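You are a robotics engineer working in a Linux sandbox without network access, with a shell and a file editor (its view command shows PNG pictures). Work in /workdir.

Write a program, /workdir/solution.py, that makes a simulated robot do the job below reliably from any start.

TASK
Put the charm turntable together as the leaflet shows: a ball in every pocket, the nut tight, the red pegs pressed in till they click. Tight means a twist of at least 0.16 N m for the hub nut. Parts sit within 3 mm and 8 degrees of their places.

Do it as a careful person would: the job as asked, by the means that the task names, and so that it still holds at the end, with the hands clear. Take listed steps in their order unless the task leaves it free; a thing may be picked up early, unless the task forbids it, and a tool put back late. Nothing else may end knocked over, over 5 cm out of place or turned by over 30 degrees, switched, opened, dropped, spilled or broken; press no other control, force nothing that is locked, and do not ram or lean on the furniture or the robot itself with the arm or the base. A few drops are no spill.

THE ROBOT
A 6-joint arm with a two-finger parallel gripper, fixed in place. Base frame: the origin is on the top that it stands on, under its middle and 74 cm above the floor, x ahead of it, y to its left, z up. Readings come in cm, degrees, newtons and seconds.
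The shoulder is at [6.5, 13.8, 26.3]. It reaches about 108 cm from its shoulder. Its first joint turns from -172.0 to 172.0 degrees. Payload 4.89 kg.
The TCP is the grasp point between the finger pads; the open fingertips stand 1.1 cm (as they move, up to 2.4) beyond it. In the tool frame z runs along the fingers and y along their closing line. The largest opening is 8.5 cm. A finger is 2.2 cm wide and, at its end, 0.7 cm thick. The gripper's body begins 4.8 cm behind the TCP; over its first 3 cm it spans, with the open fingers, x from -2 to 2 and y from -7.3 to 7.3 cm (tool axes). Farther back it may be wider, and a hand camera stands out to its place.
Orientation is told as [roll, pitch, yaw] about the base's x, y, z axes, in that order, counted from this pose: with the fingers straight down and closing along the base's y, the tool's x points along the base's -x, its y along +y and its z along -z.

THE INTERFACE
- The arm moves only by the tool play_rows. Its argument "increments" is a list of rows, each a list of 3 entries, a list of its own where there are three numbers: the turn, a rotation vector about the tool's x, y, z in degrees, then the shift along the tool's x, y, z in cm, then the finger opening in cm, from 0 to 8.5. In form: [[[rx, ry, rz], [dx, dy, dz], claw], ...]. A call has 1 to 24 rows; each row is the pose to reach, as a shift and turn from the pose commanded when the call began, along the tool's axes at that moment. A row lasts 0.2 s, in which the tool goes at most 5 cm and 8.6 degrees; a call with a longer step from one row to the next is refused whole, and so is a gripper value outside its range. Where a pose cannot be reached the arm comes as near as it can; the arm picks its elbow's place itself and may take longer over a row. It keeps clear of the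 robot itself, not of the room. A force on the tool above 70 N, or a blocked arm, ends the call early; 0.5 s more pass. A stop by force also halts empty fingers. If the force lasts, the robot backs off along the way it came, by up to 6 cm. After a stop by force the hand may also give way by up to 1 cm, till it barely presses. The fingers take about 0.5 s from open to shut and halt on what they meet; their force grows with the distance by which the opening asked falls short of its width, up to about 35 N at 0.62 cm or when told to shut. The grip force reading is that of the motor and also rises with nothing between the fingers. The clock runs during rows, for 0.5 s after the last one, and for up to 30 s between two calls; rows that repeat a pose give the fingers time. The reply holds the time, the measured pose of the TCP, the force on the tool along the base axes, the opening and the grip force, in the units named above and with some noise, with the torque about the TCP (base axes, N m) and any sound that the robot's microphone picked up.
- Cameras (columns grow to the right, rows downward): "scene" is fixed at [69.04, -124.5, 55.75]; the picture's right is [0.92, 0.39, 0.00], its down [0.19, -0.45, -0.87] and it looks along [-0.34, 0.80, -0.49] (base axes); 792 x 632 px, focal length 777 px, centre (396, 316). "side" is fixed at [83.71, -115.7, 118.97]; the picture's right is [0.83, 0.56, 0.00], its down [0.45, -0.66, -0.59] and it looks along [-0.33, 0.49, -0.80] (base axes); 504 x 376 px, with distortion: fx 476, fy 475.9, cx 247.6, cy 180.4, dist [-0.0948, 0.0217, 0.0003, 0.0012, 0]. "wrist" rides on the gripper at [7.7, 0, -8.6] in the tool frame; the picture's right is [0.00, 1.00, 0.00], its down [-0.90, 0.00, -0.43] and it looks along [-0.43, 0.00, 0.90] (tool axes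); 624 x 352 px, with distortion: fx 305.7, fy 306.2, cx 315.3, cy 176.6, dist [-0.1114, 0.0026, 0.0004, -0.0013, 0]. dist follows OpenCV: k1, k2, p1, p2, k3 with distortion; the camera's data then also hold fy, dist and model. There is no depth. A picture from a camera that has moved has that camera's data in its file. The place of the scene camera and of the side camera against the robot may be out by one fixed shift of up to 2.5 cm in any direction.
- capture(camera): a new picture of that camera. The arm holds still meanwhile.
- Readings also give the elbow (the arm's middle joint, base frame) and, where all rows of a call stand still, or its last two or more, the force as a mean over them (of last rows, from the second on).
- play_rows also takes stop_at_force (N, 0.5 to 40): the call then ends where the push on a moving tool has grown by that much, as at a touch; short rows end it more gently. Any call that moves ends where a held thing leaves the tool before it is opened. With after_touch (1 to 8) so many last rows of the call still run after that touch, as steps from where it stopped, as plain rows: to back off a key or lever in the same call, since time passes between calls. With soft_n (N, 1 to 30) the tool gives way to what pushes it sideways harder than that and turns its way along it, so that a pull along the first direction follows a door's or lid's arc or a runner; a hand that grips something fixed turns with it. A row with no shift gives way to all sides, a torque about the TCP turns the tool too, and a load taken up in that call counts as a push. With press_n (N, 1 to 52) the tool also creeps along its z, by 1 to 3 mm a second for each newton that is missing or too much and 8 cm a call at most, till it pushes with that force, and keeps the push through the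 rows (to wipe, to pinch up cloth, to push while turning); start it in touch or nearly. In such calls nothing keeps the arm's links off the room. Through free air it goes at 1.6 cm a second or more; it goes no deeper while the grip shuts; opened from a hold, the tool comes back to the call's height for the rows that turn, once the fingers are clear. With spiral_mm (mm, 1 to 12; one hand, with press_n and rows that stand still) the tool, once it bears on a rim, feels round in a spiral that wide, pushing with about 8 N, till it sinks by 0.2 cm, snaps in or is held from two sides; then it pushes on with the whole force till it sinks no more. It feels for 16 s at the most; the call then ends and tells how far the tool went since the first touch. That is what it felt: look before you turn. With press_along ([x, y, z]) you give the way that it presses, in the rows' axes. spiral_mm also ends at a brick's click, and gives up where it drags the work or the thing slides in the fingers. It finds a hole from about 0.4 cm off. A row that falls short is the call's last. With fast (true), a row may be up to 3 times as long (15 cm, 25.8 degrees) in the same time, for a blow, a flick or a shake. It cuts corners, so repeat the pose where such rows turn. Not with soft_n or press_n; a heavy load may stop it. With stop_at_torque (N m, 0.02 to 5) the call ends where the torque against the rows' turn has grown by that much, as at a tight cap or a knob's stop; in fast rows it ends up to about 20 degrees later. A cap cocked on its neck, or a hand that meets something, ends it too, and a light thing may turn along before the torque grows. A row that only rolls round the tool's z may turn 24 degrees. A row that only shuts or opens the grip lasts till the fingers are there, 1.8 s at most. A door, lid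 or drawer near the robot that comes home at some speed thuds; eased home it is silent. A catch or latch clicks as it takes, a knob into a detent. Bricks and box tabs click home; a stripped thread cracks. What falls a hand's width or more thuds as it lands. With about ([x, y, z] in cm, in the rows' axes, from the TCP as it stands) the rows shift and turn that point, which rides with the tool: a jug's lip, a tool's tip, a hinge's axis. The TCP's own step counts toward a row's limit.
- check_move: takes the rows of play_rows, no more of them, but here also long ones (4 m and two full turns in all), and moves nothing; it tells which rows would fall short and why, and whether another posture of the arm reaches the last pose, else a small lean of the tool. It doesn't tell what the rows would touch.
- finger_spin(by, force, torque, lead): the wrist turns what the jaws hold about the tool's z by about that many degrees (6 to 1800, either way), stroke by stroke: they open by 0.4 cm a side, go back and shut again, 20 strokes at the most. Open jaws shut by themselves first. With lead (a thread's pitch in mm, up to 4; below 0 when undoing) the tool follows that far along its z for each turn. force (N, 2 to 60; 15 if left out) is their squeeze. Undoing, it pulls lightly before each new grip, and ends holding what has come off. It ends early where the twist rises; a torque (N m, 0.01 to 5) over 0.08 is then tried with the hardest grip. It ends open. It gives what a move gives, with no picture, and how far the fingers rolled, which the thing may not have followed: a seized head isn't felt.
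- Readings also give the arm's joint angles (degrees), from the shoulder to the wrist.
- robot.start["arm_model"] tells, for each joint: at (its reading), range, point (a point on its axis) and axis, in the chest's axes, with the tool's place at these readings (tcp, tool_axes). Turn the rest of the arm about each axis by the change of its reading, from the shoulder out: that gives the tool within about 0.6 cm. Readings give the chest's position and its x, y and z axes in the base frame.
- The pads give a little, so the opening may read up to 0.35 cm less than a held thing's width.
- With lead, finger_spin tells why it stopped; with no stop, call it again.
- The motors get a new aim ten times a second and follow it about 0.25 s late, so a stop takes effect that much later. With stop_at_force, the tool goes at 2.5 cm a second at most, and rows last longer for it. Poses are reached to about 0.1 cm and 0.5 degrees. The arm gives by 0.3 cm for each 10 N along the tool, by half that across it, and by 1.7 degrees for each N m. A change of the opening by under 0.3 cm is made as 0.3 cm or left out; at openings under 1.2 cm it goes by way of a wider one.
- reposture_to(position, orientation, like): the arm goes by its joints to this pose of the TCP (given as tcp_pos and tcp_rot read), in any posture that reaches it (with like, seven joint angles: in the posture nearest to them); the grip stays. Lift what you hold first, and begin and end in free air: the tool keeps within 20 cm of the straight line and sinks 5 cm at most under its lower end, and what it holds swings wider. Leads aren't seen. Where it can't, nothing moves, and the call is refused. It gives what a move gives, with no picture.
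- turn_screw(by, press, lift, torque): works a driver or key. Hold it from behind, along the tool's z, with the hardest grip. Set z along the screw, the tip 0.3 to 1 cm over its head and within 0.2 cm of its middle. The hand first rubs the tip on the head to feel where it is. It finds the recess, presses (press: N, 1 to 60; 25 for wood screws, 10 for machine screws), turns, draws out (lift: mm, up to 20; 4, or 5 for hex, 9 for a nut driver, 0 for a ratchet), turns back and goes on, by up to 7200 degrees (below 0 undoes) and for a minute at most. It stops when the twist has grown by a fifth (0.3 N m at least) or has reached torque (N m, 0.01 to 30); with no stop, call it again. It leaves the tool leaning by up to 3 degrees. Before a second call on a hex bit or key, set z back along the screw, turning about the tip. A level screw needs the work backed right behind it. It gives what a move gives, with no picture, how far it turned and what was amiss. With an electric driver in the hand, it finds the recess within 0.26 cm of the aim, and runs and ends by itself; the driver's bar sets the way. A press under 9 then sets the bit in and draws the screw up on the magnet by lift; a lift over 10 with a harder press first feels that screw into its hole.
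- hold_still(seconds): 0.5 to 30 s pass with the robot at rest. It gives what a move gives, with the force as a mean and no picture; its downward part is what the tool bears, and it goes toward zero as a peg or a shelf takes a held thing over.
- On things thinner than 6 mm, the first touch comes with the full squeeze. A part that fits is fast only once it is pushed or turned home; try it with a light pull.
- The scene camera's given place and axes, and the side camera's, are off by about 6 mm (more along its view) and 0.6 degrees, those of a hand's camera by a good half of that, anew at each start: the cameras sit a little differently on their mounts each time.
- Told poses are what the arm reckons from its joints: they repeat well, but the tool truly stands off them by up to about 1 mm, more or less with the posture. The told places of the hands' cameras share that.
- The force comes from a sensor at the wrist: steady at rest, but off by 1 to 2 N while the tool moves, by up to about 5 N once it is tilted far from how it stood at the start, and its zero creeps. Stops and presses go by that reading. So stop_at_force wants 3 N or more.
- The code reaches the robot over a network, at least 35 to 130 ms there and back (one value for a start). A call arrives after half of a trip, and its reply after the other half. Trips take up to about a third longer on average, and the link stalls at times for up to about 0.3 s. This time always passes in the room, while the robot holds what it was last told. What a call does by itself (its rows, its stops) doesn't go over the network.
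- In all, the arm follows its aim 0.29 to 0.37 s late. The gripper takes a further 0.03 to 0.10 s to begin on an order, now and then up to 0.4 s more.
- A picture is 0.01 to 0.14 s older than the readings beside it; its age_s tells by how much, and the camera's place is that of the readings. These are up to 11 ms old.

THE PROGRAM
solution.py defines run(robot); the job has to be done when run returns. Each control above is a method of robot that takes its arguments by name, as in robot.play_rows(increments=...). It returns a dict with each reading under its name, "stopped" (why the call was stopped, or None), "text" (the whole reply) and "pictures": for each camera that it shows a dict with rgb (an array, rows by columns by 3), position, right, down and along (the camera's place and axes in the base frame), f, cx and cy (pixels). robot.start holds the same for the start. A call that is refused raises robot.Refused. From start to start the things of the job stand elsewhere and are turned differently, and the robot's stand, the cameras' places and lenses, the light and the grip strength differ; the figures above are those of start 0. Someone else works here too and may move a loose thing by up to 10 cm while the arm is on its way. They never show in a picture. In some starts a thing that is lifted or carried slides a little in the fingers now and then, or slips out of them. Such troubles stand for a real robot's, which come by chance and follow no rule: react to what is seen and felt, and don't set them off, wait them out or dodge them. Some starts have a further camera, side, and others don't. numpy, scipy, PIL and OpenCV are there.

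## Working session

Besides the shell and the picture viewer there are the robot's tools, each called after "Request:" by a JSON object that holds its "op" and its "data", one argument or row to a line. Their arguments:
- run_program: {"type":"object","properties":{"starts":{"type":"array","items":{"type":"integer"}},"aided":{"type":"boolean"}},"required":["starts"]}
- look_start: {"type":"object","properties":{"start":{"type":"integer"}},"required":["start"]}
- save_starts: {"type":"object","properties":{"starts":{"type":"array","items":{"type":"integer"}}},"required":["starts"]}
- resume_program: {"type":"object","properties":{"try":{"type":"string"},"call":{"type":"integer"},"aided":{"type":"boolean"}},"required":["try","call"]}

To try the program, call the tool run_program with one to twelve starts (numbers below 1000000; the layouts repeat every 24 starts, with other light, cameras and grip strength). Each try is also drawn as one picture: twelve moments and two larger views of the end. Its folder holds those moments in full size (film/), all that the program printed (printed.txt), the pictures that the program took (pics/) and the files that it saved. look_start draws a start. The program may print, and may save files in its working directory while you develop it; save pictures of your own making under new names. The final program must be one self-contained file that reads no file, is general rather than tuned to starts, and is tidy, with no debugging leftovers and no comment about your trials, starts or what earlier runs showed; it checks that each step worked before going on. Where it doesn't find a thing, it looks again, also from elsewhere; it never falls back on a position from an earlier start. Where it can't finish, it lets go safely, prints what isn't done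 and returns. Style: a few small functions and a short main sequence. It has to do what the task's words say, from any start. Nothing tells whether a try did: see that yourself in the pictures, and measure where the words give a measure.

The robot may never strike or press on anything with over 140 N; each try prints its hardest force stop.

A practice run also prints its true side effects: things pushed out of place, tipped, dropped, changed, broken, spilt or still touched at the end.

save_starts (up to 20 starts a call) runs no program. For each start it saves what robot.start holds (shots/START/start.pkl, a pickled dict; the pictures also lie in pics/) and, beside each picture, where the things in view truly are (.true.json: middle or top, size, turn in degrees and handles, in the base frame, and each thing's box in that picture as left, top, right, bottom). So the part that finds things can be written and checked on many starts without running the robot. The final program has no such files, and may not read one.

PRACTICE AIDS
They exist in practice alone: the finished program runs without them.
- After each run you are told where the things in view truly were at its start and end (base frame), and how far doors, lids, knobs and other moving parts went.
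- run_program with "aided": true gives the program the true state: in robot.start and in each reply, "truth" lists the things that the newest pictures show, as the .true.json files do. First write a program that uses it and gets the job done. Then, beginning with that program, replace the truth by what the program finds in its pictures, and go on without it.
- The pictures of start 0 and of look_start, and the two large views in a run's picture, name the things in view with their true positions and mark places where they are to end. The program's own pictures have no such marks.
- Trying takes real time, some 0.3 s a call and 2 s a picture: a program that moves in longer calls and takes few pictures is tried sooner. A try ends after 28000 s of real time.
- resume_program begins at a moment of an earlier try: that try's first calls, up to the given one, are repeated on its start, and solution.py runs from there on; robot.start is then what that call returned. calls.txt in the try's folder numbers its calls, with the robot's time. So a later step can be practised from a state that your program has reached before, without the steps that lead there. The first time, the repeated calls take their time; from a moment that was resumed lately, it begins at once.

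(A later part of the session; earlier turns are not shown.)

Request:
{"op": "run_program", "data": {
  "starts": [4,12,13,15],
  "aided": true
}}

```text
start 4: the program ran to its end; ended at 768 s after 455 calls; force stops 0; side effects: none; picture: runs/033_start4/film.png
truly, at the start (base frame, cm): turntable foot middle [27.5, -48.0, 4.6], turned 88.0 degrees; race ring middle [17.4, -65.1, 1.2], turned 80.0 degrees; ball cage middle [38.7, -64.7, 0.8], turned 91.0 degrees; steel ball middle [46.0, -31.0, 1.9], turned 107.0 degrees; steel ball middle [44.8, -27.0, 1.9], turned 107.0 degrees; steel ball middle [43.6, -22.9, 1.9], turned 107.0 degrees; steel ball middle [42.4, -18.9, 1.9], turned 107.0 degrees; steel ball middle [42.0, -32.2, 1.9], turned 107.0 degrees; steel ball middle [40.8, -28.2, 1.9], turned 107.0 degrees; steel ball middle [39.6, -24.1, 1.9], turned 107.0 degrees; steel ball middle [38.4, -20.1, 1.9], turned 107.0 degrees; turntable platter middle [21.8, -27.4, 1.3], turned 64.0 degrees; brass washer middle [15.0, -82.5, 2.3], turned 102.0 degrees; hub nut middle [42.0, -43.3, 0.9], turned 54.0 degrees; charm peg middle [36.0, -78.1, 2.9], turned 102.0 degrees; charm peg middle [31.1, -79.1, 2.9], turned 102.0 degrees
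truly, at the end (base frame, cm): turntable foot middle [27.5, -48.0, 4.6], turned 88.0 degrees; race ring middle [27.5, -48.0, 2.9], turned 91.0 degrees; ball cage middle [27.5, -48.0, 3.9], turned -102.0 degrees; steel ball middle [31.2, -45.6, 3.9], turned 38.0 degrees; steel ball middle [23.3, -47.2, 3.9], turned 129.0 degrees; steel ball middle [26.7, -52.4, 3.9], turned 61.0 degrees; steel ball middle [29.9, -51.7, 3.9], turned 89.0 degrees; steel ball middle [31.9, -49.0, 3.9], turned 112.0 degrees; steel ball middle [28.4, -43.8, 3.9], turned 83.0 degrees; steel ball middle [25.1, -44.4, 3.9], turned 79.0 degrees; steel ball middle [23.8, -50.5, 3.9], turned 40.0 degrees; turntable platter middle [25.7, -40.9, 5.7], turned 61.0 degrees; brass washer middle [15.0, -82.5, 2.3], turned 102.0 degrees; hub nut middle [42.0, -43.3, 0.9], turned 54.0 degrees; charm peg middle [36.0, -78.1, 2.9], turned 102.0 degrees; charm peg middle [31.1, -79.1, 2.9], turned 102.0 degrees
race ring: the race ring is not in the fingers
DROP ball cage 7.0
ball cage: the ball cage is not in the fingers
DROP platter 2.7
platter: the platter is not in the fingers
platter: the platter was not found
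Not done: platter

start 12: the program ran to its end; ended at 523 s after 311 calls; force stops 0; side effects: none; picture: runs/033_start12/film.png
truly, at the start (base frame, cm): turntable foot middle [25.2, -49.3, 4.6], turned 92.0 degrees; race ring middle [16.6, -66.7, 1.2], turned 77.0 degrees; ball cage middle [41.3, -63.8, 0.8], turned 80.0 degrees; steel ball middle [45.2, -32.3, 1.9], turned 111.0 degrees; steel ball middle [43.6, -28.4, 1.9], turned 111.0 degrees; steel ball middle [42.1, -24.5, 1.9], turned 111.0 degrees; steel ball middle [40.6, -20.6, 1.9], turned 111.0 degrees; steel ball middle [41.2, -33.8, 1.9], turned 111.0 degrees; steel ball middle [39.7, -29.9, 1.9], turned 111.0 degrees; steel ball middle [38.2, -26.0, 1.9], turned 111.0 degrees; steel ball middle [36.7, -22.1, 1.9], turned 111.0 degrees; turntable platter middle [21.2, -27.1, 1.3], turned 95.0 degrees; brass washer middle [23.7, -81.5, 2.3], turned 97.0 degrees; hub nut middle [42.7, -45.6, 0.9], turned 90.0 degrees; charm peg middle [45.0, -78.7, 2.9], turned 97.0 degrees; charm peg middle [40.1, -79.3, 2.9], turned 97.0 degrees
truly, at the end (base frame, cm): turntable foot middle [25.2, -49.3, 4.6], turned 92.0 degrees; race ring middle [25.6, -63.5, 0.8], turned 91.0 degrees; ball cage middle [41.3, -63.8, 0.8], turned 80.0 degrees; steel ball middle [45.2, -32.3, 1.9], turned 111.0 degrees; steel ball middle [43.6, -28.4, 1.9], turned 111.0 degrees; steel ball middle [42.1, -24.5, 1.9], turned 111.0 degrees; steel ball middle [40.6, -20.6, 1.9], turned 111.0 degrees; steel ball middle [41.2, -33.8, 1.9], turned 111.0 degrees; steel ball middle [39.7, -29.9, 1.9], turned 111.0 degrees; steel ball middle [38.2, -26.0, 1.9], turned 111.0 degrees; steel ball middle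 [36.7, -22.1, 1.9], turned 111.0 degrees; turntable platter middle [21.2, -27.1, 1.3], turned 95.0 degrees; brass washer middle [23.7, -81.5, 2.3], turned 97.0 degrees; hub nut middle [42.7, -45.6, 0.9], turned 90.0 degrees; charm peg middle [45.0, -78.7, 2.9], turned 97.0 degrees; charm peg middle [40.1, -79.3, 2.9], turned 97.0 degrees
DROP race ring 12.2
race ring: the race ring is not in the fingers
race ring: the fingers did not close on the race ring
race ring: the fingers did not close on the race ring
race ring: the fingers did not close on the race ring
race ring: the fingers did not get down to the race ring
race ring: the fingers did not close on the race ring
race ring: the fingers did not get down to the race ring
race ring: the fingers did not get down to the race ring
race ring: the fingers did not close on the race ring
race ring: the fingers did not close on the race ring
race ring: the fingers did not get down to the race ring
race ring: the fingers did not get down to the race ring
Not done: race ring

start 13: the program ran to its end; ended at 1097 s after 525 calls; force stops 0; side effects: none; picture: runs/033_start13/film.png
truly, at the start (base frame, cm): turntable foot middle [22.1, -47.2, 4.6], turned 61.0 degrees; race ring middle [17.6, -66.7, 1.2], turned 72.0 degrees; ball cage middle [38.4, -65.0, 0.8], turned 92.0 degrees; steel ball middle [37.5, -29.2, 1.9], turned 90.0 degrees; steel ball middle [37.6, -25.0, 1.9], turned 90.0 degrees; steel ball middle [37.6, -20.8, 1.9], turned 90.0 degrees; steel ball middle [37.6, -16.6, 1.9], turned 90.0 degrees; steel ball middle [33.3, -29.2, 1.9], turned 90.0 degrees; steel ball middle [33.4, -25.0, 1.9], turned 90.0 degrees; steel ball middle [33.4, -20.8, 1.9], turned 90.0 degrees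; steel ball middle [33.4, -16.6, 1.9], turned 90.0 degrees; turntable platter middle [18.1, -26.3, 1.3], turned 91.0 degrees; brass washer middle [19.6, -81.4, 2.3], turned 98.0 degrees; hub nut middle [39.4, -51.5, 0.9], turned 94.0 degrees; charm peg middle [40.9, -78.4, 2.9], turned 98.0 degrees; charm peg middle [35.9, -79.1, 2.9], turned 98.0 degrees
truly, at the end (base frame, cm): turntable foot middle [22.1, -47.2, 4.6], turned 61.0 degrees; race ring middle [22.1, -47.3, 2.9], turned 91.0 degrees; ball cage middle [22.2, -47.2, 3.9], turned -131.0 degrees; steel ball middle [18.8, -44.3, 3.9], turned 88.0 degrees; steel ball middle [22.5, -51.7, 3.9], turned 57.0 degrees; steel ball middle [17.8, -47.5, 3.9], turned -6.0 degrees; steel ball middle [25.5, -50.1, 3.9], turned 72.0 degrees; steel ball middle [21.8, -42.8, 3.9], turned 70.0 degrees; steel ball middle [25.1, -44.0, 3.9], turned 47.0 degrees; steel ball middle [26.6, -47.0, 3.9], turned 126.0 degrees; steel ball middle [19.3, -50.5, 3.9], turned 38.0 degrees; turntable platter middle [22.1, -47.2, 6.0], turned 88.0 degrees; brass washer middle [22.2, -47.3, 7.5], turned 117.0 degrees; hub nut middle [22.1, -47.2, 8.7], turned -84.0 degrees; charm peg middle [40.9, -78.4, 2.9], turned 98.0 degrees; charm peg middle [35.9, -79.1, 2.9], turned 98.0 degrees
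DROP race ring 12.1
race ring: the race ring is not in the fingers
DROP ball cage 8.1
ball cage: the ball cage is not in the fingers
DROP platter 6.2
platter: the platter is not in the fingers
DROP washer 7.0
washer: the washer is not in the fingers
DROP hub nut 5.2
hub nut: the hub nut is not in the fingers

start 15: the program ran to its end; ended at 937 s after 457 calls; force stops 0; side effects: none; picture: runs/033_start15/film.png
truly, at the start (base frame, cm): turntable foot middle [26.4, -45.6, 4.6], turned 82.0 degrees; race ring middle [15.6, -65.5, 1.2], turned 89.0 degrees; ball cage middle [31.6, -64.9, 0.8], turned 89.0 degrees; steel ball middle [40.2, -28.5, 1.9], turned 96.0 degrees; steel ball middle [39.8, -24.3, 1.9], turned 96.0 degrees; steel ball middle [39.3, -20.1, 1.9], turned 96.0 degrees; steel ball middle [38.8, -16.0, 1.9], turned 96.0 degrees; steel ball middle [36.0, -28.9, 1.9], turned 96.0 degrees; steel ball middle [35.6, -24.8, 1.9], turned 96.0 degrees; steel ball middle [35.1, -20.6, 1.9], turned 96.0 degrees; steel ball middle [34.7, -16.4, 1.9], turned 96.0 degrees; turntable platter middle [21.1, -25.5, 1.3], turned 108.0 degrees; brass washer middle [22.5, -80.0, 2.3], turned 72.0 degrees; hub nut middle [42.2, -39.4, 0.9], turned 100.0 degrees; charm peg middle [42.9, -86.7, 2.9], turned 72.0 degrees; charm peg middle [38.2, -85.2, 2.9], turned 72.0 degrees
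truly, at the end (base frame, cm): turntable foot middle [26.4, -45.6, 4.6], turned 82.0 degrees; race ring middle [26.3, -45.6, 2.9], turned 96.0 degrees; ball cage middle [26.4, -45.6, 3.9], turned -117.0 degrees; steel ball middle [25.1, -41.4, 3.9], turned 61.0 degrees; steel ball middle [30.6, -44.3, 3.9], turned 13.0 degrees; steel ball middle [22.3, -47.0, 3.9], turned 9.0 degrees; steel ball middle [38.5, -16.2, 1.9], turned 96.0 degrees; steel ball middle [22.5, -43.6, 3.9], turned 111.0 degrees; steel ball middle [24.4, -49.5, 3.9], turned 63.0 degrees; steel ball middle [28.5, -41.7, 3.9], turned 61.0 degrees; steel ball middle [27.8, -49.9, 3.9], turned 65.0 degrees; turntable platter middle [26.4, -45.6, 6.0], turned 97.0 degrees; brass washer middle [26.4, -45.6, 7.5], turned -106.0 degrees; hub nut middle [26.4, -45.6, 8.7], turned -93.0 degrees; charm peg middle [42.9, -86.7, 2.9], turned 72.0 degrees; charm peg middle [38.2, -85.2, 2.9], turned 72.0 degrees
DROP race ring 9.7
race ring: the race ring is not in the fingers
DROP ball cage 11.3
ball cage: the ball cage is not in the fingers
DROP platter 6.3
platter: the platter is not in the fingers
DROP washer 6.4
washer: the washer is not in the fingers
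DROP hub nut 5.8
hub nut: the hub nut is not in the fingers
```

```bash
cd /workdir && ls dev && wc -l dev/p1_vision.py dev/p2_steps.py dev/p3_debug.py && cat dev/p1_vision.py
```

```text
balls.pkl
base0.py
build.sh
drop_pegs.txt
e1.py
e2.py
e3.py
e_drop.py
e_resume.py
ev.py
exp.sh
lg.py
lost.txt
m.png
mk_drop.py
mk_lost.py
mk_resume.py
mont.py
ov.py
p1_old.py
p1_vision.py
p2_old.py
p2_steps.py
p2_v2.py
p2_v3.py
p3_debug.py
pg.sh
sq.sh
sum.sh
t1.py
t10.py
t11.py
t12.py
t13.py
t14.py
t15.py
t16.py
t17.py
t18.py
t19.py
t2.py
t20.py
t21.py
t3.py
t4.py
t5.py
t6.py
t7.py
t8.py
t9.py
t_fallen.py
t_foot.py
t_hole.py
tr.sh
vis0.py
  418 dev/p1_vision.py
  742 dev/p2_steps.py
   66 dev/p3_debug.py
 1226 total
"""Put the charm turntable together: ring, cage, eight balls, platter, washer, nut, four pegs.

Lengths are in cm, in the robot's base frame. A part's own frame has its origin under its
middle and z up. Parts are found by colour, then measured by fitting their edges in the
pictures of the wrist camera, which is first calibrated on the ball cage.
"""
from dataclasses import dataclass, field

import cv2
import numpy as np
from scipy.ndimage import gaussian_filter1d, map_coordinates, maximum_filter
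from scipy.optimize import least_squares
from scipy.spatial.transform import Rotation

UP = np.array([0.0, 0.0, 1.0])
FINGERS_DOWN = np.diag([-1.0, 1.0, -1.0])


class Trouble(Exception):
    """A step did not work out."""


class Slipped(Trouble):
    """A part has left the fingers."""


class Missing(Trouble):
    """A part is nowhere to be seen."""


# ---------------------------------------------------------------- geometry

def turn(rotvec):
    """Rotation matrix of a rotation vector in degrees."""
    return Rotation.from_rotvec(np.asarray(rotvec, float), degrees=True).as_matrix()


def rotvec(matrix):
    return Rotation.from_matrix(matrix).as_rotvec(degrees=True)


def radial(degrees):
    a = np.radians(degrees)
    return np.stack([np.cos(a), np.sin(a), np.zeros_like(a)], -1)


def bearing(vector):
    return np.degrees(np.arctan2(vector[1], vector[0]))


def at_height(point, z):
    return np.array([point[0], point[1], z])


def apart(a, b):
    """Distance seen from above."""
    return float(np.hypot(a[0] - b[0], a[1] - b[1]))


@dataclass(eq=False)
class Pose:
    pos: np.ndarray
    rot: np.ndarray = field(default_factory=lambda: np.eye(3))

    def __matmul__(self, other):
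        return Pose(self.place(other.pos), self.rot @ other.rot)

    def place(self, points):
        return self.pos + np.asarray(points) @ self.rot.T

    def inverse(self):
        return Pose(-self.rot.T @ self.pos, self.rot.T)

    def shifted(self, shift):
        return Pose(self.pos + shift, self.rot)

    def raised(self, rise):
        return self.shifted(rise * UP)

    @property
    def tilt(self):
        return float(np.degrees(np.arccos(np.clip(self.rot[2, 2], -1, 1))))


# ---------------------------------------------------------------- the parts

@dataclass
class Edge:
    """Points along an edge of a round part, with its direction and the way out of the material."""
    points: np.ndarray
    along: np.ndarray
    outward: np.ndarray
    cue: str
    shown: str
    axis: np.ndarray = field(default_factory=lambda: UP)

    def moved(self, pose):
        return Edge(pose.place(self.points), self.along @ pose.rot.T, self.outward @ pose.rot.T,
                    self.cue, self.shown, pose.rot @ self.axis)

    def seen_from(self, eye):
        """Which points belong to the outline for an eye given in the part's frame."""
        sight = eye - self.points
        facing = (sight * self.outward).sum(1) / np.linalg.norm(np.cross(sight, self.axis), axis=1)
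        facing *= np.sign(sight @ self.axis)
        return {"all": np.isfinite(facing), "back": facing < 0, "front": facing > 0.2,
                "side": np.abs(facing) < 0.05}[self.shown]


def rim(radius, z, count, cue, shown="all", middle=(0, 0, 0), hole=False):
    out = radial(np.arange(count) * 360 / count)
    return Edge(middle + radius * out + z * UP, np.cross(UP, out), -out if hole else out, cue, shown)


def flanks(low, high, count, cue):
    """The wall of a cylinder or cone between two rims, each given by its radius and height."""
    out = np.tile(radial(np.arange(0, 360, 5.0)), (count, 1))
    radius, z = np.repeat(np.linspace(low, high, count), 72, axis=0).T[..., None]
    spread, rise = np.subtract(high, low) / np.linalg.norm(np.subtract(high, low))
    return Edge(radius * out + z * UP, spread * out + rise * UP, rise * out - spread * UP, cue, "side")


@dataclass(eq=False)
class Part:
    name: str
    edges: list
    blob: tuple           # cue, height above the underside, zones (inner radius, outer radius, weight)
    contrast: float       # least blob score worth a closer look
    radius: float
    rest: float = 0.0     # height of its underside where it lies ready
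    seat: float = 0.0     # the same on the turntable
    width: float = 0.0    # between the fingers
    grip: float = 0.0     # height of the fingertips above its underside
    handle: float = 0.0   # from its middle to where it is held
    holes: np.ndarray = None
    share: float = 0.55   # of its edges that a picture has to show


POCKETS = 4.4 * radial(np.arange(8) * 45.0) + 0.7 * UP
SOCKETS = 5.6 * radial(np.arange(4) * 90.0) + 0.8 * UP

FOOT = Part("foot", [rim(7.44, 1.25, 120, "blue"), rim(6.2, 2.6, 60, "light", "front")],
            ("blue", 2.0, [(5.8, 7.2, 1), (8.5, 11, -1)]), 0.06, radius=7.5)
RING = Part("race ring", [rim(5.7, 0.5, 90, "any"), rim(3.1, 0.5, 60, "any", hole=True)],
            ("grey", 0.5, [(3.4, 5.4, 1), (0, 2.8, -0.5), (6.0, 7.0, -0.5)]), 0.04,
            radius=5.7, rest=0.9, seat=2.6, width=2.8, grip=0.08, handle=4.3)
CAGE = Part("ball cage", [rim(5.8, 0.7, 120, "yellow", "back"), rim(5.8, 0.0, 90, "yellow", "front")]
            + [rim(0.86, 0, 24, "yellow", "back", p, hole=True) for p in POCKETS],
            ("yellow", 0.7, [(0, 5.5, 1), (6.2, 7.5, -1)]), 0.12,
            radius=5.8, seat=3.1, width=3.1, grip=0.85, holes=POCKETS)
BALL = Part("ball", [], ("steel", 0.9, [(0, 0.6, 1), (0.95, 1.4, -1)]), 0.18,
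            radius=0.8, rest=1.1, seat=3.1, width=1.6, grip=0.45)
PLATTER = Part("platter", [rim(7.8, 0.8, 120, "light", "back"), rim(7.8, 0.8, 120, "white", "front")]
               + [rim(0.29, 0, 16, "light", "all", p, hole=True) for p in SOCKETS],
               ("white", 0.8, [(0, 7.3, 1), (8.3, 9.5, -1)]), 0.25,
               radius=7.8, seat=4.7, width=3.85, grip=1.0, holes=SOCKETS)
WASHER = Part("washer", [rim(1.4, 0.4, 48, "yellow"), rim(0.73, 0.4, 32, "yellow", "back", hole=True)],
              ("yellow", 0.4, [(0.85, 1.3, 1), (0, 0.55, -0.4), (1.6, 2.1, -0.6)]), 0.06,
              radius=1.4, rest=2.1, seat=7.3, width=2.7, grip=-0.05)
NUT = Part("hub nut", [rim(0.4, 1.62, 32, "any", hole=True), rim(1.46, 1.5, 60, "any", "back")],
           ("black", 1.2, [(0, 1.3, 1), (2.0, 2.8, -1)]), 0.25, radius=1.5, seat=7.8, width=3.0, grip=0.5)
PEG = Part("peg", [rim(0.66, 2.25, 72, "red", "back"), rim(0.66, 0.62, 72, "red", "front"),
                   flanks((0.66, 0.8), (0.66, 2.0), 8, "red")],
           ("red", 1.5, [(0, 0.6, 1), (1.4, 2.0, -1)]), 0.15, radius=0.7, rest=0.8, seat=4.9, width=0.4, grip=2.6)
TOPPLED = Pose(np.array([-1.4, 0, 0.66]), turn([0, 90, 0]))   # a peg on its side, with the pin along x
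FALLEN = Part("fallen peg", [edge.moved(TOPPLED) for edge in (
    rim(0.66, 0.62, 24, "red", "front"), flanks((0.66, 0.8), (0.66, 2.0), 12, "red"),
    flanks((0.56, 2.3), (0.34, 2.48), 5, "red"), flanks((0.29, 0.15), (0.29, 0.4), 5, "red"),
    flanks((0.14, 3.0), (0.14, 4.0), 8, "any"))],
    ("red", 0.66, [(0, 0.6, 1), (1.5, 2.1, -1)]), 0.15, radius=2.8, width=1.4, grip=0.15, share=0.7)
SOCKET = Part("socket", [rim(0.29, 0, 32, "light", hole=True)],
              ("dark", 0.0, [(0, 0.22, 1), (0.5, 0.7, -1)]), 0.5, radius=0.3, share=0.65)
HOLE = Part("hole in the peg block", [rim(0.32, 0, 32, "light", hole=True)], SOCKET.blob, 0.5,
            radius=0.3, rest=1.4, share=0.8)
DISCS = (FOOT, RING, CAGE, PLATTER)   # big enough for one picture to tell their height and tilt


# ---------------------------------------------------------------- pictures

def fingertip_reach(width):
    """How far the fingertips stand beyond the TCP at an opening."""
    return float(np.interp(width, [1.5, 3, 4, 5, 7, 8.5], [2.43, 2.37, 2.25, 2.09, 1.62, 1.1]))


def edge_image(rgb, cue):
    """An image that is high on the part whose edges are looked for."""
    r, g, b = np.moveaxis(rgb, -1, 0)
    if cue == "any":
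        return np.stack([g / 2, r - b, g - b])
    return {"light": g, "white": b, "yellow": g - b, "blue": b - r, "red": r - g}[cue][None]


def blob_image(rgb, cue):
    """The like in ratios, which shadows do not change."""
    r, g, b = np.moveaxis(rgb + 8, -1, 0)
    blue = (b - r) / (b + r)
    if cue == "blue":
        return np.clip(blue, 0.05, 0.45)
    if cue == "yellow":
        return np.clip((g - b) / (g + b), 0.05, 0.5) - np.clip((r - g) / (r + g) - 0.15, 0, 1)
    if cue == "red":
        return np.clip((r - g) / (r + g), 0.1, 0.5)
    if cue == "bright":
        return g / np.median(g)
    if cue == "dark":
        return -np.log(g)
    if cue == "detail":
        return np.abs(np.log(g + 12) - cv2.GaussianBlur(np.log(g + 12), (0, 0), 1.5))
    if cue == "white":
        return np.log(b) - 2 * np.abs(blue)
    if cue == "black":
        return -np.log(r) - 2 * np.abs(blue)
    grey = np.clip(0.05 - np.abs(blue - 0.05) - np.clip((g - b) / (g + b) - 0.25, 0, 1), -0.3, 0)
    if cue == "grey":
        return np.maximum(grey, -0.15)
    speckle = cv2.GaussianBlur(np.abs(g - cv2.GaussianBlur(g, (0, 0), 2)), (0, 0), 1.5)
    return grey + np.minimum(speckle / cv2.GaussianBlur(g, (0, 0), 4), 0.25)


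class View:
    """A picture with its camera; tool and width tell where the fingers hide it."""

    def __init__(self, picture, correction=np.zeros(6), tool=None, width=None):
        self.rgb = picture["rgb"].astype(np.float32)
        axes = np.array([picture[k] for k in ("right", "down", "along")], float).T
        self.told = Pose(np.array(picture["position"], float), turn(rotvec(axes)))
        self.focal = np.array([picture["f"], picture.get("fy", picture["f"])])
        self.centre = np.array([picture["cx"], picture["cy"]]) - 0.5
        self.dist = np.array(picture.get("dist", np.zeros(5)), float)
        self.tool = tool
        self.correct(correction)
        self.free = np.zeros(self.rgb.shape[:2], np.uint8)
        self.free[3:-3, 3:-3] = 1
        if tool is not None:
            self.hide_fingers(width)
        self.images = {}

    def correct(self, correction):
        self.camera = self.told @ Pose(correction[:3], turn(correction[3:]))

    def hide_fingers(self, width):
        tip = fingertip_reach(width)
        boxes = [(1.15, -0.05, 0.85, 0.05, -3.9), (0.9, 0.5, 1.5, -0.1, -3.9), (2.0, -0.1, 3.3, -3.7, -5.5)]
        for side in (-1, 1):
            for half, inner, outer, near, far in boxes:
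                corners = [(x, side * (width / 2 + y), tip + z)
                           for x in (-half, half) for y in (inner, outer) for z in (near, far)]
                hull = cv2.convexHull(self.project(self.tool.place(corners)).astype(np.int32))
                cv2.fillConvexPoly(self.free, hull, 0)
                cv2.polylines(self.free, [hull], True, 0, 4)

    def image(self, maker, cue):
        if (maker, cue) not in self.images:
            self.images[maker, cue] = maker(self.rgb, cue)
        return self.images[maker, cue]

    def project(self, points):
        q = (np.asarray(points) - self.camera.pos) @ self.camera.rot
        x, y = np.moveaxis(np.clip(q[..., :2] / np.maximum(q[..., 2:], 1e-3), -1.5, 1.5), -1, 0)
        k1, k2, p1, p2, k3 = self.dist
        r2 = np.minimum(x * x + y * y, 2.5)
        gain = 1 + r2 * (k1 + r2 * (k2 + r2 * k3))
        return self.centre + self.focal * np.stack([x * gain + 2 * p1 * x * y + p2 * (r2 + 2 * x * x),
                                                    y * gain + 2 * p2 * x * y + p1 * (r2 + 2 * y * y)], -1)

    def shows(self, pixels):
        return map_coordinates(self.free, [pixels[..., 1], pixels[..., 0]], order=0) > 0

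    def sample(self, image, pixels):
        return map_coordinates(image, [pixels[..., 1], pixels[..., 0]], order=1, mode="nearest")

    def patch(self, cue, point, inner, outer):
        """Samples of a colour cue between two radii about a point."""
        circles = np.vstack([radius * radial(np.arange(0, 360, 15.0)) for radius in np.linspace(inner, outer, 4)])
        return self.sample(self.image(blob_image, cue), self.project(point + circles))


def blobs(view, part, around, span, count):
    """Places at a point's height and within span of it that have the part's colour pattern, best first."""
    cue, height, zones = part.blob
    size = max(zone[1] for zone in zones)
    step = size / 14
    ticks = np.arange(-span - size, span + size, step)
    grid = around + height * UP + np.stack([*np.meshgrid(ticks, ticks), np.zeros((len(ticks),) * 2)], -1)
    pixels = view.project(grid)
    shown = view.shows(pixels).astype(np.float32)
    flat = view.sample(view.image(blob_image, cue), pixels).astype(np.float32) * shown
    radius = np.hypot(*np.mgrid[-14:15, -14:15]) * step
    score = np.where(np.linalg.norm(grid[..., :2] - around[:2], axis=-1) < span, 0.0, -9.0)
    for inner, outer, weight in zones:
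        kernel = ((radius >= inner) & (radius <= outer)).astype(np.float32)
        share = cv2.filter2D(shown, -1, kernel / kernel.sum())
        mean = cv2.filter2D(flat, -1, kernel / kernel.sum()) / np.maximum(share, 1e-3)
        score += np.where(share > 0.55, weight * mean, -9)
    peaks = np.argwhere((score == maximum_filter(score, 15)) & (score > part.contrast))
    found = []
    for i, j in sorted(map(tuple, peaks), key=lambda peak: -score[peak])[:count]:
        near = np.s_[max(i - 3, 0):i + 4, max(j - 3, 0):j + 4]
        weights = np.clip(score[near] - 0.8 * score[i, j], 0, None)[..., None]
        found.append((score[i, j], at_height((grid[near] * weights).sum((0, 1)) / weights.sum(), around[2])))
    return found


def spun(view, part, pose):
    """The pose turned about the part's axis so that its holes lie on those in the picture."""
    if part.holes is None:
        return pose
    cue, size = part.edges[-1].cue, np.linalg.norm(part.edges[-1].points[0] - part.holes[-1])
    image = view.image(edge_image, cue)[0]
    ring = size * radial(np.arange(8) * 45.0)
    best = []
    for angle in np.arange(0, 360 / len(part.holes), 1.5):
        trial = pose @ Pose(np.zeros(3), turn(angle * UP))
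        inside, outside = (view.project(trial.place(part.holes[:, None] + k * ring)) for k in (0.5, 1.6))
        depth = view.sample(image, outside).mean(1) - view.sample(image, inside).mean(1)
        best.append((depth[view.shows(inside).all(1)].sum(), angle, trial))
    return max(best)[2]


def match_edges(view, part, pose, window):
    """Model points, the edge pixels found across them, the normals there, and how many were sought."""
    eye = pose.inverse().place(view.camera.pos)
    steps = np.arange(-window - 2, window + 2.1, 0.5)
    points, pixels, normals, sought = [], [], [], 0
    for edge in part.edges:
        keep = edge.seen_from(eye) & view.shows(view.project(pose.place(edge.points)))
        model = edge.points[keep]
        base = view.project(pose.place(model))
        along = view.project(pose.place(model + 0.01 * edge.along[keep])) - base
        normal = along[:, ::-1] * [1, -1] / np.linalg.norm(along, axis=1, keepdims=True)
        outward = view.project(pose.place(model + 0.01 * edge.outward[keep])) - base
        normal *= np.sign((outward * normal).sum(1, keepdims=True))
        line = base[:, None] + steps[:, None] * normal[:, None]
        profiles = [sum(view.sample(image, line + k * normal[:, None, ::-1] * [1, -1]) for k in (-1, 0, 1)) / 3
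                    for image in view.image(edge_image, edge.cue)]
        fall = -2 * gaussian_filter1d(np.array(profiles), 1.5, axis=2, order=1)
        fall = np.linalg.norm(fall, axis=0) if edge.cue == "any" else fall[0]
        peak = (fall * view.shows(line))[:, 4:-4].argmax(1) + 4
        before, top, after = (fall[np.arange(len(peak)), peak + k] for k in (-1, 0, 1))
        offset = steps[peak] + 0.25 * (before - after) / np.minimum(before - 2 * top + after, -1e-6)
        good = (top >= before) & (top >= after) & (top > 2.5)
        points.append(model[good])
        pixels.append((base + offset[:, None] * normal)[good])
        normals.append(normal[good])
        sought += len(model)
    return np.vstack(points), np.vstack(pixels), np.vstack(normals), sought


def misses(view, pose, match):
    points, pixels, normals, _ = match
    return ((view.project(pose.place(points)) - pixels) * normals).sum(1)


def softened(residuals, scale):
    """Residuals whose squares add up to a loss that outliers hardly raise."""
    return np.sign(residuals) * np.sqrt(np.log1p((residuals / scale) ** 2))


def fit(views, part, guess, slack, windows=(9, 5, 3, 2), axes=np.eye(3), correction=None):
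    """Fit the part's edges. slack: how far its pose may be off along and about the axes.

    Returns the pose and the share of its edges that were found there. A camera correction,
    if given, is refined in place.
    """
    slack = np.array(slack if correction is None else [*slack, 0.5, 0.5, 0.5, 0.6, 0.6, 0.6], float)
    x = np.zeros(6) if correction is None else np.r_[np.zeros(6), correction / slack[6:]]

    def pose_of(x):
        if correction is not None:
            correction[:] = x[6:] * slack[6:]
            for view in views:
                view.correct(correction)
        shift, twist = (x[:6] * slack[:6]).reshape(2, 3) @ axes.T
        return Pose(guess.pos + shift, turn(twist) @ guess.rot)

    def errors(x):
        pose = pose_of(x)
        return np.concatenate([misses(view, pose, match) for view, match in zip(views, matches)])

    for window in windows:
        matches = [match_edges(view, part, pose_of(x), window) for view in views]
        x = least_squares(lambda x: np.r_[softened(errors(x), window / 4), x], x, max_nfev=12).x
    sought = sum(match[3] for match in matches)
    return pose_of(x), (np.abs(errors(x)) < 0.9).sum() / max(sought, 25)


def is_ball(view, point):
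    """Speckled, bright and grey, and with nothing yellow round it as there is round a pocket."""
    detail, bright, grey = (np.median(view.patch(cue, point, 0.1, 0.45)) for cue in ("detail", "bright", "grey"))
    return detail > 0.03 and bright > 0.9 and grey > -0.1 and np.median(view.patch("yellow", point, 0.8, 1.1)) < 0.2


def is_filled(view, disc, hole):
    """A ball glitters where an empty pocket shows the smooth ring; a peg is red."""
    if disc is CAGE:
        return np.log(view.patch("bright", hole - 0.1 * UP, 0.1, 0.33) + 0.1).std() > 0.06
    return np.percentile(view.patch("red", hole + 1.0 * UP, 0.2, 0.6), 75) > 0.2


LYING = (1.0, 1.0, 0.01, 0.1, 0.1, 5.0)
LEVEL = (1.0, 1.0, 0.5, 0.1, 0.1, 5.0)
LOOSE = (1.0, 1.0, 0.5, 3.0, 3.0, 5.0)


def sightings(view, part, around, span):
    """Poses near a point at which the picture shows the part, best first."""
    found = []
    slack = LOOSE if part in (*DISCS, FALLEN) else LYING
    for score, pos in blobs(view, part, around, span, 30 if part is BALL else 6):
        if part is BALL:
            found += [(score, Pose(pos))] * int(is_ball(view, pos + 0.85 * UP))
            continue
        guesses = [Pose(pos, turn(angle * UP)) for angle in (range(0, 360, 30) if part is FALLEN else [0])]
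        guesses = [spun(view, part, fit([view], part, guess, slack, (9, 5))[0]) for guess in guesses]
        pose, share = max((fit([view], part, guess, slack, (5, 3, 2)) for guess in guesses), key=lambda item: item[1])
        if share > part.share:
            found.append((share, pose))
    return [pose for _, pose in sorted(found, key=lambda item: -item[0])]
```

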